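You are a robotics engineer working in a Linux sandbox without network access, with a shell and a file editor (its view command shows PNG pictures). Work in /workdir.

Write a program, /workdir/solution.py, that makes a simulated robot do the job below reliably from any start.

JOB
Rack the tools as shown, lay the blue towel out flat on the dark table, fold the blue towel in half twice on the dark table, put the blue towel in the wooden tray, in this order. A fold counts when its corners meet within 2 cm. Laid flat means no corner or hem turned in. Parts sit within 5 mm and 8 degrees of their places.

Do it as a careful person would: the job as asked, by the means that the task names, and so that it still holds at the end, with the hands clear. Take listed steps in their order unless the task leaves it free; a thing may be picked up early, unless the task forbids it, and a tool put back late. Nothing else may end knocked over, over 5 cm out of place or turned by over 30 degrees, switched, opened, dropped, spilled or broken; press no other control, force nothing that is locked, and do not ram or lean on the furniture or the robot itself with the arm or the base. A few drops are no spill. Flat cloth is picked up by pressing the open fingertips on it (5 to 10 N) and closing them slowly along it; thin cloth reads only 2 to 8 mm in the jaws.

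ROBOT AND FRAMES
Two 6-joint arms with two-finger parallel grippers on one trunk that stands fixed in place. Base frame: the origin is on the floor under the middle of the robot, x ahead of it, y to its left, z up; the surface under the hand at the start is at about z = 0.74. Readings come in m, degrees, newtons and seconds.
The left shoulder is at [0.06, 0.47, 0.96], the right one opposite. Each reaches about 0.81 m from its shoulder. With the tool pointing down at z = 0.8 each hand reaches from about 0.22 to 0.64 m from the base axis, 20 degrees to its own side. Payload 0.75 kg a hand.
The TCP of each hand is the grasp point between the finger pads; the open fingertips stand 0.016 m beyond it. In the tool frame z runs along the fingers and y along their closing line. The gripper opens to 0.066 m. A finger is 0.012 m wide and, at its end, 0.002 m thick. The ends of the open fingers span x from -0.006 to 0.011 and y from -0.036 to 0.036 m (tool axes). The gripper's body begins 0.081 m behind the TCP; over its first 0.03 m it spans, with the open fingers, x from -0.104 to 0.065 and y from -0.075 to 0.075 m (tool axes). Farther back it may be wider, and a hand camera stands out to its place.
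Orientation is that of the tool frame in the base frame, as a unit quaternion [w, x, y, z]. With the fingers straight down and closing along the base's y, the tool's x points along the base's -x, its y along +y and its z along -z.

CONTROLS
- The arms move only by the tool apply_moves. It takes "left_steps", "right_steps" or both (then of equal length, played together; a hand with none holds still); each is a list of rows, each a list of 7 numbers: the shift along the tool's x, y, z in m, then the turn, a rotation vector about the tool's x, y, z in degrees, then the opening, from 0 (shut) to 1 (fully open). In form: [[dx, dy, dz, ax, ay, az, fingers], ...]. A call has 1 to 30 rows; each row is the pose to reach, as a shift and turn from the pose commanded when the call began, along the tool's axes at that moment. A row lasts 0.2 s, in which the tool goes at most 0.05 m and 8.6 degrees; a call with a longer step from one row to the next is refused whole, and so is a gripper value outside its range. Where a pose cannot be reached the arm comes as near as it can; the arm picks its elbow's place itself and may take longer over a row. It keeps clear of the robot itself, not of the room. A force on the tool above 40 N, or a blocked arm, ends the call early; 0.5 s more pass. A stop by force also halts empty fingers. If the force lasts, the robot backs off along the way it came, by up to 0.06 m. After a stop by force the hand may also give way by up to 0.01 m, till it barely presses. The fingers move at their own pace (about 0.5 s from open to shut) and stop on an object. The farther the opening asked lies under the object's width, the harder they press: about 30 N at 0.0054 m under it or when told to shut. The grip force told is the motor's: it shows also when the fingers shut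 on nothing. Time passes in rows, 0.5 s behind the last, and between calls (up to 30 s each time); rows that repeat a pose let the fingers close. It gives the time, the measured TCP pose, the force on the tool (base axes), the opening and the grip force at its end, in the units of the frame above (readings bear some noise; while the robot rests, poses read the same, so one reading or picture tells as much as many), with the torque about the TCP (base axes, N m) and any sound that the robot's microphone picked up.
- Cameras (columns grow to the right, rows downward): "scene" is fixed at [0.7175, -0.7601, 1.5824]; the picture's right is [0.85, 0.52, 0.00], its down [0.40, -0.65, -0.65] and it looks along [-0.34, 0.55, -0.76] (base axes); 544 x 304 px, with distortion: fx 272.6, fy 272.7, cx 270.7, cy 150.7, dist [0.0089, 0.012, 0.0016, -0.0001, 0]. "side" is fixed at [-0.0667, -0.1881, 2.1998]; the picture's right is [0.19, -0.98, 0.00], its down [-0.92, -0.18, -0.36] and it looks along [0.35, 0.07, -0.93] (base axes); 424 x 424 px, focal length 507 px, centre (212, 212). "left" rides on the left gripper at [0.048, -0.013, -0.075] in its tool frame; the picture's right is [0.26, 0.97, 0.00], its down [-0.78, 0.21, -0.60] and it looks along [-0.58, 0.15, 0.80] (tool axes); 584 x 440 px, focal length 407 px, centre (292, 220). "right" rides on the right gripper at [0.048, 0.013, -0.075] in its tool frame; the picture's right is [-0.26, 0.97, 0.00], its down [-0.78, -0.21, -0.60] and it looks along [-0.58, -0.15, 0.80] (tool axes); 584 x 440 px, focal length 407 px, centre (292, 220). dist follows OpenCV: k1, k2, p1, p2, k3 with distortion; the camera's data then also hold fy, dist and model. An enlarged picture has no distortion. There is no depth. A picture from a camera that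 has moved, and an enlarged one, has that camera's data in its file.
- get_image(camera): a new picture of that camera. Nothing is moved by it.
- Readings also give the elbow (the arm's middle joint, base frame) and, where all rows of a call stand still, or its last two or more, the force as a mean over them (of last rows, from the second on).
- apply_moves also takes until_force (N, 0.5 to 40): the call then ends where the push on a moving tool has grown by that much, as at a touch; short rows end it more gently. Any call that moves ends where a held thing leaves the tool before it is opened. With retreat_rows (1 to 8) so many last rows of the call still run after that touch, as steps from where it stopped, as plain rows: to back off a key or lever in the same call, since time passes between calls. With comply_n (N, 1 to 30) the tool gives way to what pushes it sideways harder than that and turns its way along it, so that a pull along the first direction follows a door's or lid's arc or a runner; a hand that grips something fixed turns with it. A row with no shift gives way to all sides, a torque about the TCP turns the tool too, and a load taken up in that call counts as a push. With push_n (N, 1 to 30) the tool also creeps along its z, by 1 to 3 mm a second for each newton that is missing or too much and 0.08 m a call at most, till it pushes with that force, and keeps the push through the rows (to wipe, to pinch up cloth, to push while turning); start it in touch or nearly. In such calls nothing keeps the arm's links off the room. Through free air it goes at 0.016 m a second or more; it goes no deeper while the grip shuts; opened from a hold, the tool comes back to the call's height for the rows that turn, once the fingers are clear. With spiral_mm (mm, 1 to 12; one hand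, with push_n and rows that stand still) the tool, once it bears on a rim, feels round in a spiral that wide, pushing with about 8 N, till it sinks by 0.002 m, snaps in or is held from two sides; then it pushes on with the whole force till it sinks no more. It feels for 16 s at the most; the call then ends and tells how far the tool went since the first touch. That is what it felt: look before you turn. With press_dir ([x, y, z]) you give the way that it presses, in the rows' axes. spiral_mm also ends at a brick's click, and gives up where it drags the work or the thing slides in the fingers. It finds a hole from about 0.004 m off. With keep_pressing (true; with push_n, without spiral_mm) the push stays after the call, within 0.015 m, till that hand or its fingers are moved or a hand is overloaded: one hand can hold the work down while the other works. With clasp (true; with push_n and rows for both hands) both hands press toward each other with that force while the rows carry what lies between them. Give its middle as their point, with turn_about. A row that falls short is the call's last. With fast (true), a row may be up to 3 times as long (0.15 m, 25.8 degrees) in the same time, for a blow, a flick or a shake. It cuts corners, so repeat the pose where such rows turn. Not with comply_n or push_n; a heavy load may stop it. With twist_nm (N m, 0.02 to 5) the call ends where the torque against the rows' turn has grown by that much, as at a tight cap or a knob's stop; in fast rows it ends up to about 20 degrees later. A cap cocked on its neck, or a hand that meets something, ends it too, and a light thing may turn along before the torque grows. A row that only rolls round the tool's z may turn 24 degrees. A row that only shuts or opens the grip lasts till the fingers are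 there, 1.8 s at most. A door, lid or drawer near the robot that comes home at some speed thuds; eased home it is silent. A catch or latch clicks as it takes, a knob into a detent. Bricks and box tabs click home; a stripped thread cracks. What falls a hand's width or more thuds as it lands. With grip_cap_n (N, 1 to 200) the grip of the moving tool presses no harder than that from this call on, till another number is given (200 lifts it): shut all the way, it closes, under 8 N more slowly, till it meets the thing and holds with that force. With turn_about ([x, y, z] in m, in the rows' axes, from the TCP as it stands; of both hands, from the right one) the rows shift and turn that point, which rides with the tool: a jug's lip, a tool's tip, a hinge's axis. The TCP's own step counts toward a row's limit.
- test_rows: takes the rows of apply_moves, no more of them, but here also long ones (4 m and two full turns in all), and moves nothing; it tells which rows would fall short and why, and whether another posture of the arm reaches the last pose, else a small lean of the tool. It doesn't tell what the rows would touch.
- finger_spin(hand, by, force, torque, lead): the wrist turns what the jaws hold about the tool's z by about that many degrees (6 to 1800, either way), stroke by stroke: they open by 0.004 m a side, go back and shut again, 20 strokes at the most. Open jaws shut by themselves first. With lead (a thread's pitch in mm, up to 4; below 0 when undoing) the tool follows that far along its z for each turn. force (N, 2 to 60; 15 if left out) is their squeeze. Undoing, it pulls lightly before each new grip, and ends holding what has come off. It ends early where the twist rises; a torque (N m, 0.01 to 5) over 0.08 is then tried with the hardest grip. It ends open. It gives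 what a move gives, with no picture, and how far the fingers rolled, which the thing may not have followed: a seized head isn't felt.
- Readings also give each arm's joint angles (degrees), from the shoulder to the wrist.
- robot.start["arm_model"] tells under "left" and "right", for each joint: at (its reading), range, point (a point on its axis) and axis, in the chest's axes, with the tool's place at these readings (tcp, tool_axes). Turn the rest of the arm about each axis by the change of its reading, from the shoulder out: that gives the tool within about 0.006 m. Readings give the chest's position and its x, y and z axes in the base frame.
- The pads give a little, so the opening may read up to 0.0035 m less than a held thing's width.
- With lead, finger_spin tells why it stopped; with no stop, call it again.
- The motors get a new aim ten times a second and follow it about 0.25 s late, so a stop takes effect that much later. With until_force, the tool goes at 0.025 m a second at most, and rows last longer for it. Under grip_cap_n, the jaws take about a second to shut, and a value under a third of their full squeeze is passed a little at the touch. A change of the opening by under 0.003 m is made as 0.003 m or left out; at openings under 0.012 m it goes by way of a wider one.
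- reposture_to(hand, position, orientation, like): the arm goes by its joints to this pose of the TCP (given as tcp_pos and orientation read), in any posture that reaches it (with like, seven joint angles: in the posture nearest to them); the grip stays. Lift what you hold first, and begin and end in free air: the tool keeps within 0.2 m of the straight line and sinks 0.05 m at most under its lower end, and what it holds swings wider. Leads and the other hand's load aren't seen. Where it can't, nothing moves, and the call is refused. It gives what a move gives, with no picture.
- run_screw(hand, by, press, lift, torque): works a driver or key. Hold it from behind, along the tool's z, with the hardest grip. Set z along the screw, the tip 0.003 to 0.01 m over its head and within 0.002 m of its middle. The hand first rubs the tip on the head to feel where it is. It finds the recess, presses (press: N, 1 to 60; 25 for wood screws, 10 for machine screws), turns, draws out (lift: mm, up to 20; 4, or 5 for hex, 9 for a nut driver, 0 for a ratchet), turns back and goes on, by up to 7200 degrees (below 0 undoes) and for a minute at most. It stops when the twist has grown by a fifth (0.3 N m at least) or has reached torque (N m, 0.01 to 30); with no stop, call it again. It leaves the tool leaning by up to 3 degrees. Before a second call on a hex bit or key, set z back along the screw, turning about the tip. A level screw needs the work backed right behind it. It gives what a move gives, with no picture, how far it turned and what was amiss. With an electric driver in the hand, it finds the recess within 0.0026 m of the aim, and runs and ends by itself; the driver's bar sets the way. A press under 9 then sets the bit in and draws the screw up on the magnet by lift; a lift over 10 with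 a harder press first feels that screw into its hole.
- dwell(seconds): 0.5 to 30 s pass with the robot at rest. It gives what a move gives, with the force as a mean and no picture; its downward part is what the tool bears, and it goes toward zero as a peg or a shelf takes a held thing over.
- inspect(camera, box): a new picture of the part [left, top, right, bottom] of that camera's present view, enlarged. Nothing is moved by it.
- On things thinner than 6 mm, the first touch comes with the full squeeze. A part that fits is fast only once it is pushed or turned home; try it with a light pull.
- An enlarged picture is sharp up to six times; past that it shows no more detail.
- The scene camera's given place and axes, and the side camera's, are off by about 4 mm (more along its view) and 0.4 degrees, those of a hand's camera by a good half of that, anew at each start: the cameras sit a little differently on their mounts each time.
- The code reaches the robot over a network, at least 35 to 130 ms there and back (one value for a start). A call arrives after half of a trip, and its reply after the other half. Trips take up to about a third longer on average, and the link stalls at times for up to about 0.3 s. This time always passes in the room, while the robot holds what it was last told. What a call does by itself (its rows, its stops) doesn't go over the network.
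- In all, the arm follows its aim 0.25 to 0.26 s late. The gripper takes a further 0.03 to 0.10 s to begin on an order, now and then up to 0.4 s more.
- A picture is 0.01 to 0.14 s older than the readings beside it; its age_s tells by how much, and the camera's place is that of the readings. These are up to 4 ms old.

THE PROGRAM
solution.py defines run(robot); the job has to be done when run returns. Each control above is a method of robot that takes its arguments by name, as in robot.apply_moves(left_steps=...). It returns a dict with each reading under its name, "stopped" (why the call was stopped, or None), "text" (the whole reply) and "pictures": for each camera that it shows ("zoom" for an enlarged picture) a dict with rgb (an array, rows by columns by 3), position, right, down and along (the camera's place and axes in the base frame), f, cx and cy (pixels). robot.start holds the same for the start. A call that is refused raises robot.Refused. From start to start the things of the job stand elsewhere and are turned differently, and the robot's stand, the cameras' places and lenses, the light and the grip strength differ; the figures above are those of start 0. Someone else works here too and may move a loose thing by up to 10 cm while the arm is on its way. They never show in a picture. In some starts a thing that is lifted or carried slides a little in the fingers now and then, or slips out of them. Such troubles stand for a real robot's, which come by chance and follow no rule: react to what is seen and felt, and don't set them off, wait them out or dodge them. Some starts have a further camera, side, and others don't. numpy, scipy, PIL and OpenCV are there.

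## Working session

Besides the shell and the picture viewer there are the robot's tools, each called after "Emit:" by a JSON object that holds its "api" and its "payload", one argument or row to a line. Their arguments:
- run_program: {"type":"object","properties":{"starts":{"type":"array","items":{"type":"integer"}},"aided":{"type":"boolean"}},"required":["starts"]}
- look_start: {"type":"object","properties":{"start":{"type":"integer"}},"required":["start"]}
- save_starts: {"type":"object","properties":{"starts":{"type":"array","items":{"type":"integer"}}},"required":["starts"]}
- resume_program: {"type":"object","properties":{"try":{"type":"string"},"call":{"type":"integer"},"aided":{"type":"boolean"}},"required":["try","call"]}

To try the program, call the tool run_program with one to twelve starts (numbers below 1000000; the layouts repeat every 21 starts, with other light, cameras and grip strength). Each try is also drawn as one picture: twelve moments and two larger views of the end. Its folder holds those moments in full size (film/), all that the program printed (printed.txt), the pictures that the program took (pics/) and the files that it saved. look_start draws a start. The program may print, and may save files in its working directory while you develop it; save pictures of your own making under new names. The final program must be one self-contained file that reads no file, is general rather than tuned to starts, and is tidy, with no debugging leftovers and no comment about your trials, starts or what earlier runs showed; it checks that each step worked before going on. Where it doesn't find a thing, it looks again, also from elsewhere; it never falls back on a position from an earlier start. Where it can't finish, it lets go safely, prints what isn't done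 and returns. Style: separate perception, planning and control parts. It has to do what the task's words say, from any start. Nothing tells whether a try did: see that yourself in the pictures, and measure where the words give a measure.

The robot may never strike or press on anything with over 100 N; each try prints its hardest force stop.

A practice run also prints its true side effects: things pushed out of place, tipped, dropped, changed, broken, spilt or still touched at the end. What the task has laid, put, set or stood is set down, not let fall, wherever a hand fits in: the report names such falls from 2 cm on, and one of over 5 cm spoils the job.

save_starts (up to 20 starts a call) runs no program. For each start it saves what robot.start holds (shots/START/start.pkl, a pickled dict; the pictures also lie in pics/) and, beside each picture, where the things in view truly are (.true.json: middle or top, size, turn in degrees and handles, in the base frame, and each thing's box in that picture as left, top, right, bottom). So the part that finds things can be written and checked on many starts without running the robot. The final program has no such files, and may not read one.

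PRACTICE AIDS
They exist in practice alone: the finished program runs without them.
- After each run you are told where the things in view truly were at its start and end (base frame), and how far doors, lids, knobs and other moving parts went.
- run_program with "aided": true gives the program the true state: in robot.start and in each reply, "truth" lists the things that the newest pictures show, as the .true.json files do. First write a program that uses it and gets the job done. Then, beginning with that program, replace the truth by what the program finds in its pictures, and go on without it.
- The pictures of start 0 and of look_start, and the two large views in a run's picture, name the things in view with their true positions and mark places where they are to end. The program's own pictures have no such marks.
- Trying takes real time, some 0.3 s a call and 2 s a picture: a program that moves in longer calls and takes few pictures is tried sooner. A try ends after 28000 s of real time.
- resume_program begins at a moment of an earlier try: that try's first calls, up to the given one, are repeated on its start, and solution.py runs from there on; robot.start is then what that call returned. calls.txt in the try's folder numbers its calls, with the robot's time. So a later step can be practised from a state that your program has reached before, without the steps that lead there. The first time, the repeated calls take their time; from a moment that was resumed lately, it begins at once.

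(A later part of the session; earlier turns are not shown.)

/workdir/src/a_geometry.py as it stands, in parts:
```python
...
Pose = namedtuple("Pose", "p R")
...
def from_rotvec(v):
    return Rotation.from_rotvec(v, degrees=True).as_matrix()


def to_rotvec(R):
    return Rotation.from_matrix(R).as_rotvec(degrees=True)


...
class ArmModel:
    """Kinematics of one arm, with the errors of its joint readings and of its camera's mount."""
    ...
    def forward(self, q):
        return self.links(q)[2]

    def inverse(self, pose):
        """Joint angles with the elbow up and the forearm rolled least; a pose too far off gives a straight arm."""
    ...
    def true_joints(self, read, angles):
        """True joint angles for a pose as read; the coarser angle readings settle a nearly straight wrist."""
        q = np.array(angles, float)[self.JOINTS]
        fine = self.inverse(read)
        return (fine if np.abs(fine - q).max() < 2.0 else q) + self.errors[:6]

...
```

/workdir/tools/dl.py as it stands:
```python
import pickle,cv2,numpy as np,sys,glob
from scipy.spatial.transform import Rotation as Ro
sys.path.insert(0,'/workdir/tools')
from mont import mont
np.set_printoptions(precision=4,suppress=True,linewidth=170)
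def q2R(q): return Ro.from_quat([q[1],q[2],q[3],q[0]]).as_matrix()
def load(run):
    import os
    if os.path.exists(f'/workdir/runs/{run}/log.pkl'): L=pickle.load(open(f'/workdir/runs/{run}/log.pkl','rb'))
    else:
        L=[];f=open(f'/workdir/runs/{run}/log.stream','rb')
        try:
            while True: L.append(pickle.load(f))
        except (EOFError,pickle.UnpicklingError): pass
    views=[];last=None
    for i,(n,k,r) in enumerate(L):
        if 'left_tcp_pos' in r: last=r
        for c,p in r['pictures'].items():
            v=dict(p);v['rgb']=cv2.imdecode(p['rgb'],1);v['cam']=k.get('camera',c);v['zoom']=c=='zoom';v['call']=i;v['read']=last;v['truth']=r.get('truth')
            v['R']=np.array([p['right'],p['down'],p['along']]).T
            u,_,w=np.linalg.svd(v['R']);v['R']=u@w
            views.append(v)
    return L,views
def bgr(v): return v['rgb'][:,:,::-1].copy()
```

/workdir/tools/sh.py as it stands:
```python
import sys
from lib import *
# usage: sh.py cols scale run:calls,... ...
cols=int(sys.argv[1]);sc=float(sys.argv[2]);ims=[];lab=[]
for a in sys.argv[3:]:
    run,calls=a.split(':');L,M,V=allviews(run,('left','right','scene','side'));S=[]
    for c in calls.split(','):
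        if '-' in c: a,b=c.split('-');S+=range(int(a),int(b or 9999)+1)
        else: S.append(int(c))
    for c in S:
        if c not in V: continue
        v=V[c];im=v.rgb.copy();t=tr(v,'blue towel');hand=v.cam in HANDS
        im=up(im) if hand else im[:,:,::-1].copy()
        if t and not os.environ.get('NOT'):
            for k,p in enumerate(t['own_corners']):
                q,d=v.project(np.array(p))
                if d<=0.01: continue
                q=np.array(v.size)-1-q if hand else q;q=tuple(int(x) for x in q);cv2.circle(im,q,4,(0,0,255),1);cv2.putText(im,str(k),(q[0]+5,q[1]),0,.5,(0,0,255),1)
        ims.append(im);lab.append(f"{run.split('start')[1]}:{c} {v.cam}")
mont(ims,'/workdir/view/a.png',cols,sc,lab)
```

Emit:
{"api": "run_program", "payload": {
  "starts": [0,7,20],
  "aided": true
}}

```text
start 0: the program ran to its end; ended at 124 s after 138 calls; force stops 0; side effects: none; picture: runs/036_start0/film.png
truly, at the start (base frame, m): tool stand middle [0.554, 0.269, 0.766], turned 87.0 degrees; small shaker middle [0.391, 0.386, 0.789], turned 84.0 degrees; copper jigger middle [0.427, 0.275, 0.776], turned -155.0 degrees; walnut muddler middle [0.436, 0.089, 0.816], turned 58.0 degrees; short bar spoon middle [0.296, 0.269, 0.757], turned -87.0 degrees; strainer top middle [0.337, 0.116, 0.764], turned -5.0 degrees; shaker cap middle [0.588, 0.047, 0.751], turned -72.0 degrees; blue towel middle [0.646, -0.452, 0.76], its own corners [[0.686, -0.499, 0.745], [0.738, -0.41, 0.745], [0.731, -0.408, 0.767], [0.584, -0.558, 0.741]], 22% lying open; dark table top [0.63, -0.1, 0.74], turned -90.0 degrees; wooden tray top [0.37, -0.467, 0.746], turned -88.0 degrees; spoon rest middle [0.296, 0.274, 0.748], turned -87.0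 degrees; wooden tray middle [0.37, -0.467, 0.755], turned -88.0 degrees
truly, at the end (base frame, m): tool stand middle [0.554, 0.269, 0.766], turned 87.0 degrees; small shaker middle [0.391, 0.386, 0.789], turned 84.0 degrees; copper jigger middle [0.427, 0.275, 0.776], turned -155.0 degrees; walnut muddler middle [0.436, 0.089, 0.816], turned 58.0 degrees; short bar spoon middle [0.296, 0.269, 0.757], turned -87.0 degrees; strainer top middle [0.337, 0.116, 0.764], turned -5.0 degrees; shaker cap middle [0.588, 0.047, 0.751], turned -72.0 degrees; blue towel middle [0.646, -0.452, 0.76], its own corners [[0.686, -0.499, 0.745], [0.738, -0.41, 0.745], [0.731, -0.408, 0.767], [0.584, -0.558, 0.741]], 22% lying open; dark table top [0.63, -0.1, 0.74], turned -90.0 degrees; wooden tray top [0.37, -0.467, 0.746], turned -88.0 degrees; spoon rest middle [0.296, 0.274, 0.748], turned -87.0 degrees; leaflet middle [0.742, 0.242, 0.873], turned -87.0 degrees; wooden tray middle [0.37, -0.467, 0.755], turned -88.0 degrees
e 2285, in main
    pickle.dump(rec,open('rec.pkl','wb'))
    ~~~~~~~~~~~^^^^^^^^^^^^^^^^^^^^^^^^^^
_pickle.PicklingError: Can't pickle <class '<run_path>.Pose'>: import of module '<run_path>' failed

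wall 129 cpu 0

start 7: the program ran to its end; ended at 126 s after 138 calls; force stops 0; side effects: none; picture: runs/036_start7/film.png
truly, at the start (base frame, m): tool stand middle [0.589, 0.232, 0.766], turned 106.0 degrees; small shaker middle [0.436, 0.151, 0.789], turned -167.0 degrees; copper jigger middle [0.566, 0.514, 0.776], turned 152.0 degrees; walnut muddler middle [0.513, 0.417, 0.816], turned 57.0 degrees; short bar spoon middle [0.293, 0.318, 0.757], turned -91.0 degrees; strainer top middle [0.452, 0.247, 0.764], turned -67.0 degrees; shaker cap middle [0.357, 0.331, 0.751], turned 112.0 degrees; blue towel middle [0.653, -0.302, 0.76], its own corners [[0.707, -0.349, 0.742], [0.746, -0.25, 0.752], [0.662, -0.241, 0.781], [0.595, -0.405, 0.741]], 19% lying open; dark table top [0.63, 0.0, 0.74], turned -90.0 degrees; wooden tray top [0.38, -0.399, 0.746], turned -94.0 degrees; wooden tray middle [0.38, -0.399, 0.755], turned -94.0 degrees
truly, at the end (base frame, m): tool stand middle [0.589, 0.232, 0.766], turned 106.0 degrees; small shaker middle [0.436, 0.151, 0.789], turned -167.0 degrees; copper jigger middle [0.566, 0.514, 0.776], turned 152.0 degrees; walnut muddler middle [0.513, 0.417, 0.816], turned 57.0 degrees; short bar spoon middle [0.293, 0.318, 0.757], turned -91.0 degrees; strainer top middle [0.452, 0.247, 0.764], turned -67.0 degrees; shaker cap middle [0.357, 0.331, 0.751], turned 112.0 degrees; blue towel middle [0.653, -0.302, 0.76], its own corners [[0.707, -0.349, 0.742], [0.746, -0.25, 0.752], [0.662, -0.241, 0.781], [0.595, -0.405, 0.741]], 19% lying open; dark table top [0.63, 0.0, 0.74], turned -90.0 degrees; wooden tray top [0.38, -0.399, 0.746], turned -94.0 degrees; spoon rest middle [0.293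, 0.323, 0.748], turned -91.0 degrees; wooden tray middle [0.38, -0.399, 0.755], turned -94.0 degrees
e 2285, in main
    pickle.dump(rec,open('rec.pkl','wb'))
    ~~~~~~~~~~~^^^^^^^^^^^^^^^^^^^^^^^^^^
_pickle.PicklingError: Can't pickle <class '<run_path>.Pose'>: import of module '<run_path>' failed

wall 128 cpu 0

start 20: the program ran to its end; ended at 130 s after 138 calls; force stops 0; side effects: none; picture: runs/036_start20/film.png
truly, at the start (base frame, m): tool stand middle [0.569, 0.347, 0.766], turned -171.0 degrees; small shaker middle [0.508, 0.536, 0.789], turned -36.0 degrees; copper jigger middle [0.378, 0.14, 0.776], turned -75.0 degrees; walnut muddler middle [0.37, 0.255, 0.816], turned -172.0 degrees; short bar spoon middle [0.299, 0.321, 0.757], turned -95.0 degrees; strainer top middle [0.39, 0.436, 0.764], turned -120.0 degrees; shaker cap middle [0.475, 0.107, 0.751], turned -107.0 degrees; blue towel middle [0.619, -0.326, 0.76], its own corners [[0.639, -0.394, 0.744], [0.725, -0.347, 0.741], [0.67, -0.313, 0.788], [0.501, -0.377, 0.741]], 22% lying open; dark table top [0.63, 0.0, 0.74], turned -90.0 degrees; wooden tray top [0.381, -0.374, 0.746], turned -93.0 degrees; spoon rest middle [0.299, 0.326, 0.748], turned -95.0 degrees; wooden tray middle [0.381, -0.374, 0.755], turned -93.0 degrees
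truly, at the end (base frame, m): tool stand middle [0.569, 0.347, 0.766], turned -171.0 degrees; small shaker middle [0.508, 0.536, 0.789], turned -36.0 degrees; copper jigger middle [0.378, 0.14, 0.776], turned -75.0 degrees; walnut muddler middle [0.37, 0.255, 0.816], turned -172.0 degrees; short bar spoon middle [0.299, 0.321, 0.757], turned -95.0 degrees; strainer top middle [0.39, 0.436, 0.764], turned -120.0 degrees; shaker cap middle [0.475, 0.107, 0.751], turned -107.0 degrees; blue towel middle [0.619, -0.326, 0.76], its own corners [[0.639, -0.394, 0.744], [0.725, -0.347, 0.741], [0.67, -0.313, 0.788], [0.501, -0.377, 0.741]], 22% lying open; dark table top [0.63, 0.0, 0.74], turned -90.0 degrees; wooden tray top [0.381, -0.374, 0.746], turned -93.0 degrees; spoon rest middle [0.299, 0.326, 0.748], turned -95.0 degrees; wooden tray middle [0.381, -0.374, 0.755], turned -93.0 degrees
e 2285, in main
    pickle.dump(rec,open('rec.pkl','wb'))
    ~~~~~~~~~~~^^^^^^^^^^^^^^^^^^^^^^^^^^
_pickle.PicklingError: Can't pickle <class '<run_path>.Pose'>: import of module '<run_path>' failed

wall 131 cpu 0
```

```bash
cd /workdir && cat tools/lib.py | head -50; cat > tools/jl.py <<'E'
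import sys
from lib import *
import pickle
def load(run):
    L=[];f=open(f'/workdir/runs/{run}/log.stream','rb')
    while True:
        try: L.append(pickle.load(f))
        except EOFError: break
    return L
def series(run,h='left'):
    L=load(run);s=L[0][2];s=dict(s);s['pictures']={c:{**p} for c,p in s['pictures'].items()}
    m=ArmModel(h,s)
    def rd(r):
        w,x,y,z=r[h+'_orientation'];P=Pose(np.array(r[h+'_tcp_pos']),Rotation.from_quat([x,y,z,w]).as_matrix());return P,m.true_joints(P,r[h+'_joint angles'])
    C,_=rd(s);out=[]
    for n,(name,k,r) in enumerate(L[1:],1):
        if name=='apply_moves' and h+'_steps' in k:
            row=np.array(k[h+'_steps'][-1]);C=Pose(C.p+C.R@row[:3],C.R@from_rotvec(row[3:6]));P,q=rd(r)
            out.append((n,m.inverse(C),q,np.array(r[h+'_force']),np.array(r[h+'_wrist_torque']),len(k[h+'_steps'])))
    return m,out
def jac(m,q):
    P=m.forward(q);J=np.zeros((6,6))
    for j in range(6):
        Q=m.forward(q+.01*np.eye(6)[j]);J[:3,j]=(Q.p-P.p)/np.radians(.01);J[3:,j]=to_rotvec(Q.R@P.R.T)/.01
    return J
E
cd tools; cat > /tmp/b.py <<'E'
import sys;sys.path.insert(0,'/workdir/tools')
from jl import *
import matplotlib
E
python3 -c "import matplotlib" ; cat > /tmp/b.py <<'E'
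import sys;sys.path.insert(0,'/workdir/tools')
from jl import *
np.set_printoptions(precision=2,suppress=True,linewidth=200)
m,o=series(sys.argv[1])
q0=o[0][1]
for n,c,q,F,T,k in o[:47]:
    print(n,k,c-q0,q-q0,'lag',q-c,'tau',jac(m,q).T@np.append(F,T))
E
python3 /tmp/b.py 036_start0
```

```text
import sys,glob,os
os.environ.setdefault('OMP_NUM_THREADS','1');os.environ.setdefault('OPENBLAS_NUM_THREADS','1')
sys.path.insert(0,'/workdir/tools')
from dl import *
for f in sorted(glob.glob('/workdir/src/*.py')): exec(compile(open(f).read(),f,'exec'))
def start_of(L):
    s=dict(L[0][2]);s['pictures']={c:{**p,'rgb':cv2.imdecode(p['rgb'],1)} for c,p in s['pictures'].items()};return s
def models_of(L):
    s=start_of(L);return {h:ArmModel(h,s) for h in HANDS}
def mkview(v,models):
    h=v['cam'];V=View(v,models.get(h),v['read'][h+'_gripper_width'] if h in HANDS else 0);V.call=v['call'];V.cam=h;V.truth=v.get('truth');V.read=v['read'];return V

def allviews(run,cams=HANDS):
    L,V=load(run);M=models_of(L)
    e=[r['errors'] for _,_,r in L if 'errors' in r]
    if e:
        for h in HANDS: M[h].errors=e[-1][h]
    elif os.path.exists(f'/workdir/runs/{run}/cal.pkl'):
        for h,x in pickle.load(open(f'/workdir/runs/{run}/cal.pkl','rb')).items(): M[h].errors=x
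    return L,M,{v['call']:mkview(v,M) for v in V if v['cam'] in cams and v['call']>0 and not v['zoom']}
def tr(v,name):
    for t in v.truth or []:
        if t['name']==name and 'top' not in t: return t
def up(im): return np.ascontiguousarray(im[::-1,::-1,::-1] if im.ndim==3 else im[::-1,::-1])
def truth(L,last=False):
    T={}
    for _,_,r in (L if last else L[::-1]):
        for t in r.get('truth') or []: T[t['name']+('T' if 'top' in t else '')]=t
    return T
1 18 [0. 0. 0. 0. 0. 0.] [ 0.01 -0.44  0.77  0.76  0.15  0.42] lag [ 0.01 -0.44  0.77  0.76  0.15  0.42] tau [-0.02  0.24  1.64  0.12  1.66 -0.01]
2 1 [ 0.35  0.35 -0.35  0.35  0.35  0.35] [ 0.08  0.15 -0.07  0.75  0.4   0.38] lag [-0.27 -0.2   0.28  0.4   0.05  0.03] tau [-0.41  1.18  2.38 -0.09  1.79 -0.01]
3 1 [ 0.7  0.7 -0.7  0.7  0.7  0.7] [ 0.43  0.59 -0.67  1.14  0.83  0.56] lag [-0.27 -0.11  0.03  0.44  0.13 -0.14] tau [-0.03  0.98  2.23  0.01  1.76 -0.02]
4 1 [ 1.05  1.05 -1.05  1.05  1.05  1.05] [ 0.85  0.69 -0.64  1.44  0.92  1.  ] lag [-0.2  -0.36  0.41  0.39 -0.13 -0.05] tau [-0.11  0.46  1.77 -0.04  1.58  0.01]
5 1 [ 1.4  1.4 -1.4  1.4  1.4  1.4] [ 1.22  0.97 -0.87  1.73  1.07  1.22] lag [-0.18 -0.43  0.53  0.33 -0.33 -0.18] tau [-0.77  0.12  1.3  -0.31  1.29  0.03]
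6 1 [ 1.75  1.75 -1.75  1.75  1.75  1.75] [ 1.57  1.71 -1.89  2.09  2.12  1.54] lag [-0.18 -0.04 -0.14  0.34  0.37 -0.21] tau [-0.01  1.33  2.18  0.04  1.51 -0.01]
7 1 [ 2.1  2.1 -2.1  2.1  2.1  2.1] [ 1.76  2.03 -2.04  2.59  2.26  1.76] lag [-0.34 -0.07  0.06  0.49  0.16 -0.34] tau [-0.55  1.14  2.41 -0.18  1.89  0.01]
8 1 [ 1.75  1.75 -1.75  1.75  1.75  1.75] [ 1.76  1.97 -1.97  2.4   2.13  1.76] lag [ 0.01  0.22 -0.22  0.65  0.38  0.01] tau [-0.06 -0.47  0.01  0.01  0.36 -0.02]
9 1 [ 1.4  1.4 -1.4  1.4  1.4  1.4] [ 1.23  1.94 -1.82  2.36  1.57  1.41] lag [-0.17  0.54 -0.42  0.96  0.17  0.01] tau [ 0.34 -1.36 -1.91  0.16 -1.17  0.05]
10 1 [ 1.05  1.05 -1.05  1.05  1.05  1.05] [ 1.12  2.14 -1.54  1.56  1.53  1.27] lag [ 0.07  1.09 -0.49  0.51  0.48  0.22] tau [ 0.02 -0.79 -2.15 -0.02 -1.8  -0.  ]
11 1 [ 0.7  0.7 -0.7  0.7  0.7  0.7] [ 0.7   1.77 -0.28  1.52  0.46  1.02] lag [ 0.    1.07  0.42  0.82 -0.24  0.32] tau [ 0.22 -0.88 -2.65  0.06 -2.25  0.01]
12 1 [ 0.35  0.35 -0.35  0.35  0.35  0.35] [ 0.27  1.37  0.24  1.08 -0.1   0.61] lag [-0.08  1.02  0.59  0.73 -0.45  0.26] tau [ 0.65 -0.87 -2.72  0.21 -2.33  0.04]
13 1 [ 0. -0.  0. -0.  0.  0.] [-0.29  1.38  0.2   1.07 -0.12  0.04] lag [-0.29  1.38  0.2   1.07 -0.12  0.04] tau [-0.31  0.32 -0.46 -0.06 -0.73 -0.02]
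14 1 [-0.35 -0.35  0.35 -0.35 -0.35 -0.35] [-0.43  1.09  0.42  0.58 -0.36  0.12] lag [-0.08  1.44  0.07  0.93 -0.01  0.47] tau [-0.1  -0.34 -1.93 -0.04 -1.77  0.01]
15 1 [-0.7 -0.7  0.7 -0.7 -0.7 -0.7] [-0.78  0.96  0.29  0.19 -0.41 -0.83] lag [-0.08  1.66 -0.41  0.89  0.29 -0.13] tau [ 0.    0.03 -1.72 -0.   -1.82  0.  ]
16 1 [-1.05 -1.05  1.05 -1.05 -1.05 -1.05] [-1.17  0.61  0.57 -0.13 -0.73 -1.05] lag [-0.12  1.66 -0.48  0.92  0.32 -0.  ] tau [ 0.24 -0.53 -2.1   0.05 -1.88  0.02]
17 1 [-1.4 -1.4  1.4 -1.4 -1.4 -1.4] [-1.51 -0.09  1.27 -0.48 -1.27 -1.37] lag [-0.11  1.31 -0.13  0.92  0.13  0.03] tau [ 0.28 -0.72 -2.64  0.01 -2.29  0.02]
18 1 [-1.75 -1.75  1.75 -1.75 -1.75 -1.75] [-1.77 -0.17  1.36 -1.05 -1.27 -1.49] lag [-0.02  1.58 -0.39  0.7   0.48  0.26] tau [-0.03  1.16  0.52  0.08 -0.21 -0.02]
19 1 [-2.1 -2.1  2.1 -2.1 -2.1 -2.1] [-2.22 -0.45  1.48 -1.36 -1.51 -1.78] lag [-0.12  1.65 -0.62  0.74  0.59  0.32] tau [ 0.19 -0.71 -2.59 -0.   -2.25  0.01]
20 1 [-1.75 -1.75  1.75 -1.75 -1.75 -1.75] [-2.18 -0.38  1.44 -1.1  -1.51 -1.99] lag [-0.43  1.37 -0.31  0.65  0.24 -0.24] tau [-0.37 -0.53 -1.74 -0.28 -1.53  0.03]
21 1 [-1.4 -1.4  1.4 -1.4 -1.4 -1.4] [-1.63 -0.53  1.89 -1.14 -1.5  -1.58] lag [-0.23  0.87  0.49  0.26 -0.1  -0.18] tau [ 0.14  0.8   0.34  0.06 -0.15 -0.03]
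22 1 [-1.05 -1.05  1.05 -1.05 -1.05 -1.05] [-1.34 -0.4   1.67 -0.73 -1.37 -1.29] lag [-0.29  0.65  0.62  0.32 -0.32 -0.24] tau [-0.09  0.47 -0.29 -0.11 -0.51  0.  ]
23 1 [-0.7 -0.7  0.7 -0.7 -0.7 -0.7] [-0.9  -0.54  1.41 -0.48 -0.91 -1.05] lag [-0.2   0.16  0.71  0.22 -0.21 -0.35] tau [-0.    1.14  1.46  0.05  0.79 -0.02]
24 1 [-0.35 -0.35  0.35 -0.35 -0.35 -0.35] [-0.49 -0.38  0.88 -0.14 -0.37 -0.17] lag [-0.14 -0.03  0.53  0.21 -0.02  0.18] tau [-0.33  0.6   1.16 -0.12  0.84  0.01]
25 1 [ 0. -0.  0. -0.  0.  0.] [-0.35 -0.27  0.4   0.59 -0.06 -0.04] lag [-0.35 -0.27  0.4   0.59 -0.06 -0.04] tau [-0.41  1.02  2.22 -0.11  1.68 -0.01]
26 1 [ 0.02  1.08 -0.85  0.9  -0.45 -0.15] [-0.18  0.85 -0.59  1.26 -0.17  0.01] lag [-0.2  -0.23  0.26  0.36  0.29  0.17] tau [-0.13  1.08  2.28 -0.03  1.82 -0.  ]
27 2 [ 0.52 -0.22  0.12 -0.94  0.61  0.08] [ 0.33  0.87 -0.66 -0.18  0.9   0.14] lag [-0.19  1.09 -0.78  0.76  0.29  0.07] tau [ 0.37 -0.45 -1.32  0.1  -1.23 -0.02]
28 1 [-0.27  0.69 -0.47 -0.09 -0.88 -0.19] [-0.29  0.77 -0.42  0.14 -0.44 -0.13] lag [-0.02  0.08  0.06  0.24  0.44  0.06] tau [-0.17  0.9   2.26 -0.02  1.98  0.  ]
29 2 [-0.47 -0.57  0.6  -0.44 -0.04  0.96] [-0.5   0.75  0.23  0.22 -0.29  0.84] lag [-0.02  1.32 -0.37  0.66 -0.26 -0.12] tau [ 0.88 -0.51 -2.09  0.21 -1.99  0.01]
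30 1 [ 0.74  0.54  0.1  -0.45 -0.81  0.94] [ 0.59  0.84 -0.05  0.28 -0.16  0.76] lag [-0.15  0.3  -0.15  0.73  0.66 -0.18] tau [-0.08  0.99  2.02  0.    1.64  0.01]
31 2 [ 0.03 -0.92  0.3   0.55  0.27  0.83] [-0.02  0.72  0.03  1.    0.45  0.82] lag [-0.05  1.64 -0.27  0.45  0.18 -0.01] tau [ 0.04  1.45  0.95  0.01  0.09 -0.03]
32 1 [-0.74  0.07 -0.1  -0.88  0.34  0.71] [-0.77  0.73 -0.08  0.01  0.56  0.66] lag [-0.03  0.66  0.01  0.88  0.22 -0.05] tau [-0.1   0.53  0.33  0.04  0.12 -0.01]
33 2 [ 0.15 -0.58  0.82  0.02  0.03  0.51] [-0.    0.68  0.56  0.56  0.21  0.6 ] lag [-0.15  1.25 -0.25  0.55  0.18  0.1 ] tau [-0.02 -0.82 -2.61 -0.21 -2.22  0.02]
34 1 [-0.56  0.77  0.44  0.57 -0.74  0.6 ] [-0.46  0.69  0.49  1.06 -0.12  0.49] lag [ 0.1  -0.08  0.05  0.48  0.62 -0.11] tau [0.28 0.3  1.71 0.1  1.7  0.02]
35 2 [-0.49 -1.    0.85  0.72  0.9  -0.06] [-0.44  0.53  0.74  1.11  0.76  0.16] lag [ 0.05  1.54 -0.11  0.39 -0.15  0.22] tau [ 0.32 -0.02 -1.77  0.01 -1.95 -0.01]
36 1 [-0.36 -1.18  0.35  0.44  0.81 -0.44] [-0.4   0.3   0.66  0.98  0.85 -0.08] lag [-0.04  1.48  0.31  0.54  0.04  0.36] tau [ 0.23  0.04 -1.29  0.07 -1.31 -0.  ]
37 2 [-0.46  0.33  0.73  0.93 -0.84 -0.04] [-0.48  0.18  0.88  1.29 -0.83 -0.06] lag [-0.02 -0.16  0.15  0.37  0.01 -0.02] tau [-0.1  -1.09 -1.12 -0.15 -0.46  0.01]
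38 1 [ 0.63 -0.19  0.21 -0.95  0.42  0.84] [ 0.37  0.26  0.53 -0.02  0.31  0.51] lag [-0.26  0.45  0.31  0.93 -0.1  -0.33] tau [-0.18  1.94  2.21  0.12  1.16 -0.01]
39 2 [ 0.52  0.93  0.38 -0.51  0.64 -0.58] [ 0.45  0.49  0.72 -0.11  0.2  -0.31] lag [-0.07 -0.44  0.34  0.4  -0.44  0.27] tau [-0.13  0.16  0.95 -0.09  0.85 -0.02]
40 1 [ 0.53 -1.05  0.78 -0.67 -0.3  -0.37] [ 0.47  0.58  0.57 -0.11  0.26 -0.3 ] lag [-0.06  1.63 -0.21  0.56  0.56  0.07] tau [ 0.35  1.39  0.63  0.15 -0.16 -0.03]
41 2 [ 0.31 -0.77 -0.25 -0.99 -0.57 -0.16] [ 0.43  0.48  0.34 -0.42 -0.4  -0.08] lag [0.12 1.25 0.59 0.57 0.17 0.08] tau [ 0.77  0.75  0.04  0.34 -0.35 -0.03]
42 1 [-0.63  0.32 -0.29  0.45  0.37 -0.14] [-0.76  0.32  0.12  0.76 -0.02 -0.01] lag [-0.12  0.    0.4   0.31 -0.39  0.13] tau [ 0.17  0.7   1.23  0.07  0.88 -0.01]
43 2 [ 0.59  0.32  0.74 -0.32  0.1  -0.61] [ 0.48  0.52 -0.03  0.35  0.38 -0.62] lag [-0.11  0.21 -0.77  0.67  0.28 -0.02] tau [-0.02 -0.83 -1.02 -0.04 -0.64 -0.  ]
44 1 [ 0.79 -0.62 -0.58 -0.85 -0.58  0.53] [ 0.52  0.48 -0.48 -0.29 -0.    0.43] lag [-0.27  1.1   0.1   0.57  0.58 -0.09] tau [-0.25  0.99  0.76 -0.    0.24 -0.04]
45 2 [ 0.32 -0.89 -0.3  -0.16  0.4  -0.09] [ 0.35  0.42 -0.47  0.24  0.48  0.19] lag [ 0.03  1.32 -0.17  0.4   0.09  0.28] tau [-0.06  0.56 -0.76 -0.05 -1.21  0.03]
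46 6 [ 0.  0. -0.  0.  0. -0.] [-0.16  0.53 -0.65  0.56  0.44 -0.14] lag [-0.16  0.53 -0.65  0.56  0.44 -0.14] tau [-0.58  0.26  0.58 -0.22  0.42  0.03]
47 7 [  7.94  20.54 -34.91  -0.    14.36 -17.06] [  7.78  18.05 -29.95   0.61  11.95 -16.42] lag [-0.16 -2.5   4.96  0.61 -2.41  0.64] tau [-0.49 -0.08  0.39 -0.17  0.72 -0.05]Traceback (most recent call last):
  File "<string>", line 1, in <module>
    import matplotlib
ModuleNotFoundError: No module named 'matplotlib'
```

```bash
cd /workdir && cat > /tmp/b.py <<'E'
import sys;sys.path.insert(0,'/workdir/tools')
from jl import *
np.set_printoptions(precision=2,suppress=True,linewidth=200)
m,o=series(sys.argv[1]);L=load(sys.argv[1]);print(m.upper,m.fore,m.wrist)
a=int(sys.argv[2]);q0=o[a][1];print(q0)
for n,c,q,F,T,k in o[a:a+26]:
    raw=np.array(L[n][2]['left_joint angles'])[m.JOINTS]
    print(n,'cmd',(c-q0)[1],'raw',raw-q0,'raw-fine',raw-q,'dp',((m.forward(q).p-m.forward(c).p)*1e3).round(1))
E
python3 /tmp/b.py 036_start0 0;python3 /tmp/b.py 036_start0 92
```

```text
0.3058774591237478 0.2999666814831274 0.1997288912501143
[ 23.97  40.37  46.59  -6.2   92.4  -88.39]
1 cmd 0.0 raw [ 0.03 -0.47  0.81  0.7   0.1   0.29] raw-fine [ 0.02 -0.03  0.04 -0.05 -0.05 -0.13] dp [-3.9 -1.2 -0.1]
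2 cmd 0.3499999999999659 raw [0.13 0.03 0.11 0.7  0.2  0.29] raw-fine [ 0.05 -0.12  0.18 -0.05 -0.2  -0.09] dp [-0.6  1.5  0.3]
3 cmd 0.6999999999999602 raw [ 0.43  0.43 -0.39  1.    0.7   0.59] raw-fine [-0.   -0.16  0.28 -0.14 -0.13  0.03] dp [-0.2  1.2  0.8]
4 cmd 1.04999999999999 raw [ 0.83  0.63 -0.59  1.4   0.8   0.89] raw-fine [-0.02 -0.06  0.05 -0.03 -0.12 -0.11] dp [-0.6  0.9  1.2]
5 cmd 1.4000000000000057 raw [ 1.23  0.93 -0.89  1.7   1.1   1.19] raw-fine [ 0.01 -0.04 -0.02 -0.03  0.03 -0.03] dp [-0.3  0.8  1.2]
6 cmd 1.7499999999999716 raw [ 1.53  1.63 -1.79  2.    2.1   1.49] raw-fine [-0.04 -0.08  0.1  -0.09 -0.01 -0.05] dp [-0.6  0.9  1. ]
7 cmd 2.10000000000003 raw [ 1.73  2.03 -2.09  2.5   2.3   1.69] raw-fine [-0.03  0.   -0.06 -0.09  0.05 -0.07] dp [-0.1  1.7  0.3]
8 cmd 1.7499999999999716 raw [ 1.73  2.03 -2.09  2.3   2.3   1.69] raw-fine [-0.03  0.06 -0.12 -0.09  0.18 -0.07] dp [-1.6 -1.8 -1.1]
9 cmd 1.4000000000000057 raw [ 1.23  2.03 -1.99  2.3   1.7   1.39] raw-fine [-0.    0.09 -0.17 -0.06  0.13 -0.02] dp [-0.1 -1.9 -3.2]
10 cmd 1.0499999999999972 raw [ 1.13  2.03 -1.29  1.5   1.4   1.19] raw-fine [ 0.01 -0.1   0.25 -0.05 -0.13 -0.08] dp [-1.1 -2.1 -7.8]
11 cmd 0.699999999999946 raw [ 0.73  1.83 -0.39  1.4   0.5   0.99] raw-fine [ 0.03  0.06 -0.11 -0.11  0.05 -0.03] dp [ -1.7  -2.3 -12.5]
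12 cmd 0.3499999999999659 raw [0.33 1.53 0.01 1.   0.1  0.49] raw-fine [ 0.06  0.16 -0.23 -0.08  0.2  -0.12] dp [ -1.1  -1.5 -12.9]
13 cmd -1.4210854715202004e-14 raw [-0.27  1.43  0.11  0.9   0.    0.09] raw-fine [ 0.02  0.06 -0.1  -0.17  0.12  0.05] dp [ -0.7  -0.7 -14.4]
14 cmd -0.35000000000001563 raw [-0.47  1.23  0.21  0.6  -0.2  -0.01] raw-fine [-0.04  0.14 -0.21  0.02  0.16 -0.13] dp [ -1.1  -2.2 -14.4]
15 cmd -0.700000000000017 raw [-0.77  0.93  0.41  0.2  -0.5  -0.81] raw-fine [ 0.01 -0.03  0.12  0.01 -0.09  0.01] dp [ -0.5  -2.3 -13.9]
16 cmd -1.0500000000000114 raw [-1.17  0.63  0.51 -0.2  -0.7  -1.11] raw-fine [-0.    0.02 -0.07 -0.07  0.03 -0.06] dp [ -0.3  -2.1 -13.6]
17 cmd -1.3999999999999773 raw [-1.47 -0.07  1.21 -0.5  -1.2  -1.41] raw-fine [ 0.04  0.02 -0.07 -0.02  0.08 -0.04] dp [ -0.7  -2.  -12.1]
18 cmd -1.7500000000000213 raw [-1.77 -0.07  1.21 -1.1  -1.1  -1.61] raw-fine [ 0.    0.11 -0.15 -0.05  0.17 -0.12] dp [ -1.   -2.  -13.2]
19 cmd -2.0999999999999517 raw [-2.27 -0.47  1.41 -1.4  -1.5  -1.91] raw-fine [-0.05 -0.02 -0.07 -0.04  0.02 -0.13] dp [ -0.3  -1.4 -12.7]
20 cmd -1.7500000000000213 raw [-2.17 -0.47  1.61 -1.2  -1.7  -2.01] raw-fine [ 0.01 -0.09  0.17 -0.09 -0.19 -0.02] dp [  0.9   1.6 -11.6]
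21 cmd -1.3999999999999773 raw [-1.67 -0.47  1.71 -1.1  -1.4  -1.61] raw-fine [-0.04  0.06 -0.19  0.05  0.11 -0.03] dp [ -0.6   1.7 -10.9]
22 cmd -1.0500000000000114 raw [-1.37 -0.47  1.71 -0.8  -1.4  -1.31] raw-fine [-0.03 -0.07  0.04 -0.06 -0.03 -0.02] dp [-0.2  1.9 -9.5]
23 cmd -0.700000000000017 raw [-0.87 -0.47  1.21 -0.5  -0.7  -1.11] raw-fine [ 0.03  0.07 -0.2  -0.01  0.21 -0.06] dp [-1.   1.7 -5.4]
24 cmd -0.35000000000001563 raw [-0.47 -0.47  0.91 -0.2  -0.4  -0.31] raw-fine [ 0.02 -0.09  0.03 -0.06 -0.03 -0.14] dp [-1.3  1.2 -2.6]
25 cmd -1.4210854715202004e-14 raw [-0.37 -0.37  0.61  0.6  -0.2  -0.11] raw-fine [-0.02 -0.1   0.21  0.02 -0.14 -0.07] dp [-0.6  1.7  0.3]
26 cmd 1.0811128711821993 raw [-0.17  0.83 -0.49  1.2  -0.2  -0.11] raw-fine [ 0.01 -0.02  0.1  -0.05 -0.03 -0.12] dp [-1.5  1.3  0.7]
0.3058774591237478 0.2999666814831274 0.1997288912501143
[ 13.81   0.43 107.64  -6.2   71.29  11.45]
93 cmd 0.0 raw [-0.11  0.77 -0.14  0.8   0.21 -0.75] raw-fine [ 0.05  0.    0.03 -0.11  0.03 -0.05] dp [-0.3 -2.  -4.2]
94 cmd 0.3499999999999659 raw [ 0.19  0.77 -0.14  0.8   0.21 -0.25] raw-fine [ 0.05 -0.04  0.03 -0.11  0.03  0.03] dp [-0.5 -0.5 -3.8]
95 cmd 0.6999999999999673 raw [ 0.49  0.77 -0.14  1.1   0.41  0.45] raw-fine [-0.1  -0.04 -0.01  0.16  0.1  -0.04] dp [-1.6  0.2 -3.5]
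96 cmd 1.0499999999999616 raw [ 0.89  0.87 -0.34  1.3   0.71  0.55] raw-fine [ 0.03  0.12 -0.11 -0.06  0.09 -0.07] dp [-2.7  0.8 -2.3]
97 cmd 1.3999999999999702 raw [ 1.09  1.07 -0.64  1.9   1.01  0.95] raw-fine [ 0.    0.03 -0.01 -0.03  0.03 -0.04] dp [-2.5  0.8 -1.7]
98 cmd 1.7499999999999503 raw [ 1.39  1.17 -0.84  2.5   1.31  1.25] raw-fine [ 0.04 -0.04  0.06 -0.11  0.01 -0.01] dp [-3.   0.3 -1. ]
99 cmd 2.099999999999966 raw [ 1.69  1.77 -1.64  2.7   2.11  1.45] raw-fine [-0.1  -0.01  0.03  0.02 -0.1  -0.08] dp [-2.6  0.7 -0.3]
100 cmd 1.7499999999999503 raw [ 1.49  1.87 -1.64  2.7   2.01  1.35] raw-fine [-0.07  0.03  0.    0.05  0.   -0.09] dp [-2.  -1.4 -1.2]
101 cmd 1.3999999999999702 raw [ 1.29  1.77 -1.34  2.4   1.31  1.25] raw-fine [-0.06 -0.04  0.02 -0.   -0.02 -0.07] dp [-0.8 -2.9 -2.9]
102 cmd 1.0499999999999616 raw [ 1.19  1.77 -1.14  1.7   1.31  0.95] raw-fine [ 0.02  0.09 -0.08 -0.08  0.14  0.06] dp [-1.1 -2.9 -3.9]
103 cmd 0.6999999999999673 raw [ 0.59  1.27 -0.64  1.7   0.71  0.35] raw-fine [ 0.06  0.02 -0.   -0.07  0.05 -0.04] dp [-0.9 -2.4 -3.9]
104 cmd 0.3499999999999659 raw [ 0.19  0.97 -0.24  1.4   0.31  0.25] raw-fine [-0.07  0.01 -0.02  0.08  0.06 -0.03] dp [-1.  -2.5 -4.6]
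105 cmd -3.552713678800501e-14 raw [-0.11  0.87 -0.24  1.1   0.21 -0.35] raw-fine [ 0.02  0.07 -0.07  0.1   0.17 -0.12] dp [ 0.1 -2.6 -4.4]
106 cmd -0.35000000000004405 raw [-0.51  0.47  0.16  0.7  -0.19 -0.55] raw-fine [ 0.02  0.02 -0.04  0.02  0.11 -0.03] dp [-0.  -2.3 -4.5]
107 cmd -0.7000000000000455 raw [-0.81  0.07  0.56  0.4  -0.59 -1.15] raw-fine [ 0.01  0.01 -0.02  0.03  0.02 -0.11] dp [-0.4 -2.7 -4.4]
108 cmd -1.0500000000000327 raw [-1.11 -0.13  0.96  0.2  -0.99 -1.35] raw-fine [ 0.04  0.05 -0.05  0.03  0.15 -0.09] dp [-0.3 -3.4 -5.5]
109 cmd -1.4000000000000625 raw [-1.41 -0.83  1.56 -0.4  -1.69 -1.85] raw-fine [-0.03 -0.05 -0.03  0.06  0.05 -0.13] dp [-0.5 -3.2 -5. ]
110 cmd -1.7500000000000426 raw [-2.01 -1.03  1.66 -0.6  -1.89 -2.35] raw-fine [-0.01 -0.01 -0.04  0.01  0.   -0.06] dp [ 0.1 -2.3 -4.6]
111 cmd -2.1000000000000156 raw [-2.21 -1.23  2.06 -1.2  -1.99 -2.35] raw-fine [-0.04  0.02  0.01  0.03  0.04 -0.01] dp [-0.5 -2.4 -5.2]
112 cmd -1.7500000000000355 raw [-2.01 -1.23  2.06 -1.2  -1.99 -2.15] raw-fine [-0.05  0.02 -0.02  0.03  0.05 -0.02] dp [-0.9 -0.3 -4.9]
113 cmd -1.4000000000000625 raw [-1.61 -1.23  2.06 -0.9  -1.89 -1.95] raw-fine [ 0.04  0.01 -0.03  0.08  0.07 -0.05] dp [-1.7  0.4 -4.6]
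114 cmd -1.0500000000000327 raw [-1.31 -1.23  1.96 -0.5  -1.39 -1.55] raw-fine [-0.03  0.01 -0.02  0.05  0.13 -0.07] dp [-3.3  0.4 -3.7]
115 cmd -0.7000000000000455 raw [-1.11 -1.23  1.46  0.1  -0.89 -1.25] raw-fine [ 0.   -0.07 -0.01 -0.03 -0.04  0.01] dp [-3.7  0.6 -1.4]
116 cmd -0.35000000000002984 raw [-0.61 -1.13  1.46  0.1  -0.79 -0.65] raw-fine [-0.04 -0.05  0.04 -0.02  0.02 -0.05] dp [-4.   0.7 -1.1]
117 cmd -3.552713678800501e-14 raw [-0.31 -0.63  0.96  0.7  -0.39 -0.65] raw-fine [-0.06 -0.04  0.02 -0.03 -0.04 -0.05] dp [-3.9 -0.  -1.4]
118 cmd -0.33536667675928555 raw [-0.81 -0.53 -0.14  1.   -0.29 -0.95] raw-fine [ 0.09  0.01  0.04 -0.15  0.06  0.03] dp [-5.2 -0.1 -3.2]
```

```bash
cd /workdir && cat > /tmp/b.py <<'E'
import sys;sys.path.insert(0,'/workdir/tools')
from jl import *
for run,calls in (('034_start0',(63,67,70,75,78,97,102,105)),('034_start7',(63,67,70,75)),('034_start20',(63,70,75)),('034_start2',range(60,106)),('034_start4',range(60,106))):
    L=load(run)
    for c in calls:
        if L[c][0]!='get_image': continue
        print(run,c,[(t['name'][:8],t['centre'],t['foot_top_z'],t.get('tilt')) for t in L[c][2].get('truth') or [] if t['name'] in('small shaker','strainer top','shaker cap')])
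print(L[70][2].keys())
E
python3 /tmp/b.py | cut -c1-260; grep -h -E "RACK|heard|stopped|SEAT" runs/034_start{2,4}/o.txt | cut -c1-170
```

```text
034_start0 63 [('small sh', [0.541, 0.207, 0.797], [0.748, 0.846], 0), ('strainer', [0.333, 0.121, 0.81], [0.785, 0.835], 2), ('shaker c', [0.588, 0.047, 0.751], [0.74, 0.763], 0)]
034_start0 67 [('small sh', [0.541, 0.207, 0.797], [0.748, 0.846], 0), ('strainer', [0.544, 0.208, 0.888], [0.864, 0.912], 0), ('shaker c', [0.588, 0.047, 0.751], [0.74, 0.763], 0)]
034_start0 70 [('small sh', [0.541, 0.207, 0.797], [0.748, 0.846], 0), ('strainer', [0.542, 0.209, 0.87], [0.846, 0.894], 0), ('shaker c', [0.588, 0.047, 0.751], [0.74, 0.763], 0)]
034_start0 75 [('small sh', [0.543, 0.206, 0.798], [0.747, 0.849], 3), ('strainer', [0.546, 0.206, 0.863], [0.836, 0.889], 3), ('shaker c', [0.588, 0.047, 0.751], [0.74, 0.763], 0)]
034_start0 78 [('small sh', [0.54, 0.207, 0.797], [0.748, 0.846], 0), ('strainer', [0.54, 0.207, 0.862], [0.838, 0.886], 0), ('shaker c', [0.588, 0.047, 0.751], [0.74, 0.763], 0)]
034_start0 97 [('small sh', [0.54, 0.207, 0.797], [0.748, 0.846], 0), ('strainer', [0.54, 0.207, 0.862], [0.838, 0.886], 0), ('shaker c', [0.542, 0.208, 0.898], [0.886, 0.909], 0)]
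034_start0 102 [('small sh', [0.545, 0.205, 0.799], [0.746, 0.852], 8), ('strainer', [0.553, 0.202, 0.864], [0.834, 0.893], 8), ('shaker c', [0.555, 0.201, 0.885], [0.87, 0.9], 8)]
034_start0 105 [('small sh', [0.54, 0.21, 0.797], [0.748, 0.846], 0), ('strainer', [0.54, 0.21, 0.862], [0.838, 0.886], 0), ('shaker c', [0.54, 0.21, 0.884], [0.872, 0.895], 0)]
034_start7 63 [('small sh', [0.588, 0.179, 0.802], [0.743, 0.86], 21), ('strainer', [0.446, 0.25, 0.809], [0.784, 0.835], 2), ('shaker c', [0.357, 0.331, 0.751], [0.74, 0.763], 0)]
034_start7 67 [('small sh', [0.588, 0.179, 0.802], [0.743, 0.86], 21), ('strainer', [0.596, 0.168, 0.889], [0.864, 0.914], 1), ('shaker c', [0.357, 0.331, 0.751], [0.74, 0.763], 0)]
034_start7 70 [('small sh', [0.589, 0.179, 0.802], [0.744, 0.859], 21), ('strainer', [0.595, 0.171, 0.876], [0.852, 0.901], 1), ('shaker c', [0.357, 0.331, 0.751], [0.74, 0.763], 0)]
034_start7 75 [('small sh', [0.592, 0.176, 0.801], [0.745, 0.856], 16), ('strainer', [0.602, 0.165, 0.874], [0.847, 0.901], 4), ('shaker c', [0.357, 0.331, 0.751], [0.74, 0.763], 0)]
034_start20 63 [('small sh', [0.637, 0.364, 0.801], [0.736, 0.865], 40), ('strainer', [0.383, 0.437, 0.815], [0.79, 0.84], 2), ('shaker c', [0.475, 0.107, 0.751], [0.74, 0.763], 0)]
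034_start20 70 [('small sh', [0.637, 0.364, 0.8], [0.736, 0.864], 44), ('strainer', [0.635, 0.353, 0.877], [0.852, 0.901], 1), ('shaker c', [0.475, 0.107, 0.751], [0.74, 0.763], 0)]
034_start20 75 [('small sh', [0.637, 0.364, 0.8], [0.736, 0.864], 44), ('strainer', [0.64, 0.354, 0.874], [0.847, 0.901], 5), ('shaker c', [0.475, 0.107, 0.751], [0.74, 0.763], 0)]
034_start2 63 [('small sh', [0.625, 0.301, 0.797], [0.748, 0.846], 0), ('strainer', [0.504, 0.051, 0.798], [0.773, 0.824], 2), ('shaker c', [0.437, 0.157, 0.751], [0.74, 0.763], 0)]
034_start2 65 [('small sh', [0.625, 0.301, 0.797], [0.748, 0.846], 0), ('strainer', [0.62, 0.304, 0.895], [0.871, 0.92], 1), ('shaker c', [0.437, 0.157, 0.751], [0.74, 0.763], 0)]
034_start2 67 [('small sh', [0.625, 0.301, 0.797], [0.748, 0.846], 0), ('strainer', [0.625, 0.299, 0.887], [0.861, 0.912], 2), ('shaker c', [0.437, 0.157, 0.751], [0.74, 0.763], 0)]
034_start2 70 [('small sh', [0.625, 0.301, 0.797], [0.748, 0.846], 0), ('strainer', [0.622, 0.3, 0.872], [0.847, 0.897], 1), ('shaker c', [0.437, 0.157, 0.751], [0.74, 0.763], 0)]
034_start2 75 [('small sh', [0.628, 0.301, 0.798], [0.747, 0.848], 2), ('strainer', [0.63, 0.3, 0.863], [0.837, 0.888], 2), ('shaker c', [0.437, 0.157, 0.751], [0.74, 0.763], 0)]
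034_start2 78 [('small sh', [0.626, 0.301, 0.797], [0.748, 0.846], 0), ('strainer', [0.626, 0.301, 0.862], [0.838, 0.886], 0), ('shaker c', [0.437, 0.157, 0.751], [0.74, 0.763], 0)]
034_start2 81 [('small sh', [0.626, 0.301, 0.797], [0.748, 0.846], 0), ('strainer', [0.626, 0.301, 0.862], [0.838, 0.886], 0), ('shaker c', [0.437, 0.157, 0.751], [0.74, 0.763], 0)]
034_start2 83 [('small sh', [0.626, 0.301, 0.797], [0.748, 0.846], 0), ('strainer', [0.626, 0.301, 0.862], [0.838, 0.886], 0), ('shaker c', [0.437, 0.157, 0.751], [0.74, 0.763], 0)]
034_start2 90 [('small sh', [0.626, 0.301, 0.797], [0.748, 0.846], 0), ('strainer', [0.626, 0.301, 0.862], [0.838, 0.886], 0), ('shaker c', [0.429, 0.162, 0.792], [0.779, 0.804], 2)]
034_start2 92 [('small sh', [0.626, 0.301, 0.797], [0.748, 0.846], 0), ('strainer', [0.626, 0.301, 0.862], [0.838, 0.886], 0), ('shaker c', [0.624, 0.3, 0.921], [0.909, 0.933], 1)]
034_start2 94 [('small sh', [0.626, 0.301, 0.797], [0.748, 0.846], 0), ('strainer', [0.626, 0.301, 0.862], [0.838, 0.886], 0), ('shaker c', [0.63, 0.301, 0.903], [0.891, 0.915], 1)]
034_start2 97 [('small sh', [0.626, 0.301, 0.797], [0.748, 0.846], 0), ('strainer', [0.626, 0.301, 0.862], [0.838, 0.886], 0), ('shaker c', [0.629, 0.301, 0.898], [0.886, 0.91], 1)]
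034_start2 102 [('small sh', [0.628, 0.301, 0.797], [0.747, 0.848], 2), ('strainer', [0.629, 0.3, 0.862], [0.837, 0.888], 2), ('shaker c', [0.638, 0.298, 0.889], [0.868, 0.911], 32)]
034_start2 105 [('small sh', [0.626, 0.301, 0.797], [0.748, 0.846], 0), ('strainer', [0.626, 0.301, 0.862], [0.838, 0.886], 0), ('shaker c', [0.632, 0.298, 0.89], [0.871, 0.909], 28)]
034_start4 60 [('small sh', [0.55, 0.387, 0.797], [0.748, 0.846], 0), ('strainer', [0.447, 0.381, 0.764], [0.74, 0.788], 0), ('shaker c', [0.551, 0.163, 0.751], [0.74, 0.763], 0)]
034_start4 67 [('small sh', [0.55, 0.387, 0.797], [0.748, 0.846], 0), ('strainer', [0.44, 0.384, 0.811], [0.786, 0.836], 2), ('shaker c', [0.551, 0.163, 0.751], [0.74, 0.763], 0)]
034_start4 69 [('small sh', [0.55, 0.387, 0.797], [0.748, 0.846], 0), ('strainer', [0.546, 0.387, 0.895], [0.87, 0.92], 2), ('shaker c', [0.551, 0.163, 0.751], [0.74, 0.763], 0)]
034_start4 71 [('small sh', [0.55, 0.387, 0.797], [0.748, 0.846], 0), ('strainer', [0.552, 0.388, 0.886], [0.862, 0.91], 0), ('shaker c', [0.551, 0.163, 0.751], [0.74, 0.763], 0)]
034_start4 74 [('small sh', [0.55, 0.387, 0.797], [0.748, 0.846], 0), ('strainer', [0.551, 0.387, 0.87], [0.846, 0.895], 1), ('shaker c', [0.551, 0.163, 0.751], [0.74, 0.763], 0)]
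034_start4 79 [('small sh', [0.554, 0.387, 0.798], [0.747, 0.849], 3), ('strainer', [0.557, 0.387, 0.863], [0.837, 0.889], 3), ('shaker c', [0.551, 0.163, 0.751], [0.74, 0.763], 0)]
034_start4 82 [('small sh', [0.552, 0.387, 0.797], [0.748, 0.846], 0), ('strainer', [0.552, 0.387, 0.862], [0.838, 0.886], 0), ('shaker c', [0.551, 0.163, 0.751], [0.74, 0.763], 0)]
034_start4 85 [('small sh', [0.552, 0.387, 0.797], [0.748, 0.846], 0), ('strainer', [0.552, 0.387, 0.862], [0.838, 0.886], 0), ('shaker c', [0.551, 0.163, 0.751], [0.74, 0.763], 0)]
034_start4 87 [('small sh', [0.552, 0.387, 0.797], [0.748, 0.846], 0), ('strainer', [0.552, 0.387, 0.862], [0.838, 0.886], 0), ('shaker c', [0.551, 0.163, 0.751], [0.74, 0.763], 0)]
034_start4 94 [('small sh', [0.552, 0.387, 0.797], [0.748, 0.846], 0), ('strainer', [0.552, 0.387, 0.862], [0.838, 0.886], 0), ('shaker c', [0.549, 0.167, 0.791], [0.778, 0.804], 3)]
034_start4 96 [('small sh', [0.552, 0.387, 0.797], [0.748, 0.846], 0), ('strainer', [0.552, 0.387, 0.862], [0.838, 0.886], 0), ('shaker c', [0.551, 0.388, 0.921], [0.909, 0.933], 1)]
034_start4 98 [('small sh', [0.552, 0.387, 0.797], [0.748, 0.846], 0), ('strainer', [0.552, 0.387, 0.862], [0.838, 0.886], 0), ('shaker c', [0.553, 0.387, 0.911], [0.899, 0.923], 0)]
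034_start4 101 [('small sh', [0.552, 0.387, 0.797], [0.748, 0.847], 1), ('strainer', [0.553, 0.386, 0.862], [0.838, 0.887], 1), ('shaker c', [0.556, 0.389, 0.898], [0.886, 0.909], 1)]
dict_keys(['stopped', 'text', 't', 'left_tcp_pos', 'left_orientation', 'left_force', 'left_wrist_torque', 'left_gripper_width', 'left_finger_force', 'left_joint angles', 'left_elbow', 'right_tcp_pos', 'right_orientation', 'right_force', 'right_wrist_torque', '
[27 26s] == RACK shaker left -22.5 97.5 0.3
[51 82s] check 0.96 [ 1.1614 -0.7182  0.    ] est-true [-0.9 -1.8 -2. ] tilt 0.0/0 SEAT [0.1 0.8] foot 0.748 tilt 0
[51 82s] == RACK strainer left -45.0 97.5 0.9
[73 108s]    ! {'heard': 'snap'}
[78 113s] check 0.57 [2.9553 0.228  0.    ] est-true [ 0.8 -1.7 -3. ] tilt 0.0/0 SEAT [-0.3  1.7] foot 0.838 tilt 0
[78 113s] == RACK cap left -135.0 97.5 1.1
[104 146s]    ! {'stopped': 'stopped in row 4 (left hand): the held thing left the tool; the commanded pose is now the measured one'}
[105 146s] check 0.23 [-2.4789  4.1446  0.    ] est-true [-7.7  5.4 -9.6] tilt 0.0/28 SEAT [0.1 8.4] foot 0.871 tilt 28
[105 146s] == RACK jigger left 0.0 150.0 0.8
[130 173s] check 0.80 [1.4479 0.7986 0.    ] est-true [-2.  -0.8 -1.5] tilt 0.0/0 SEAT [-0.4  1.6] foot 0.748 tilt 0
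[130 173s] == RACK muddler left -45.0 82.5 0.6
[155 200s] check 1.01 [ 3.4915 -0.0646  0.    ] est-true [ 0.1 -1.5 -2. ] tilt 0.0/0 SEAT [-0.4  1. ] foot 0.748 tilt 0
[155 200s] == RACK spoon left 0.0 0.0 2.8
[180 226s] check 0.45 [ 3.6872 -1.4602  0.    ] est-true [-0.  -2.1 -0.5] tilt 0.0/0 SEAT [-4.6 -1.8] foot 0.779 tilt 0 yaw 0
[31 64s] == RACK shaker left 0.0 -82.5 0.0
[55 90s] check 0.92 [0.8199 0.8679 0.    ] est-true [ 3.9 -1.9 -2. ] tilt 0.0/0 SEAT [-0.   0.5] foot 0.748 tilt 0
[55 90s] == RACK strainer left -15.0 -82.5 0.0
[75 109s]    ! {'heard': 'snap'}
[82 117s] check 0.56 [1.4312 0.4208 0.    ] est-true [ 3.5 -1.7 -3. ] tilt 0.0/0 SEAT [ 0.7 -1.3] foot 0.838 tilt 0
[82 117s] == RACK cap left -30.0 -82.5 0.6
[109 146s] check 0.36 [-4.0475 -2.6722  0.    ] est-true [-130.  -136.1  129.4] tilt 0.0/180 SEAT [171.  -77.7] foot 0.740 tilt 180
[109 146s] == RACK jigger left 0.0 -15.0 1.2
```

```bash
cd /workdir/tools && rm -f ../view/a.png && NOT=1 python3 sh.py 3 0.75 034_start7:63,70,75 034_start0:70,97,102
```

```text
(no output)
```

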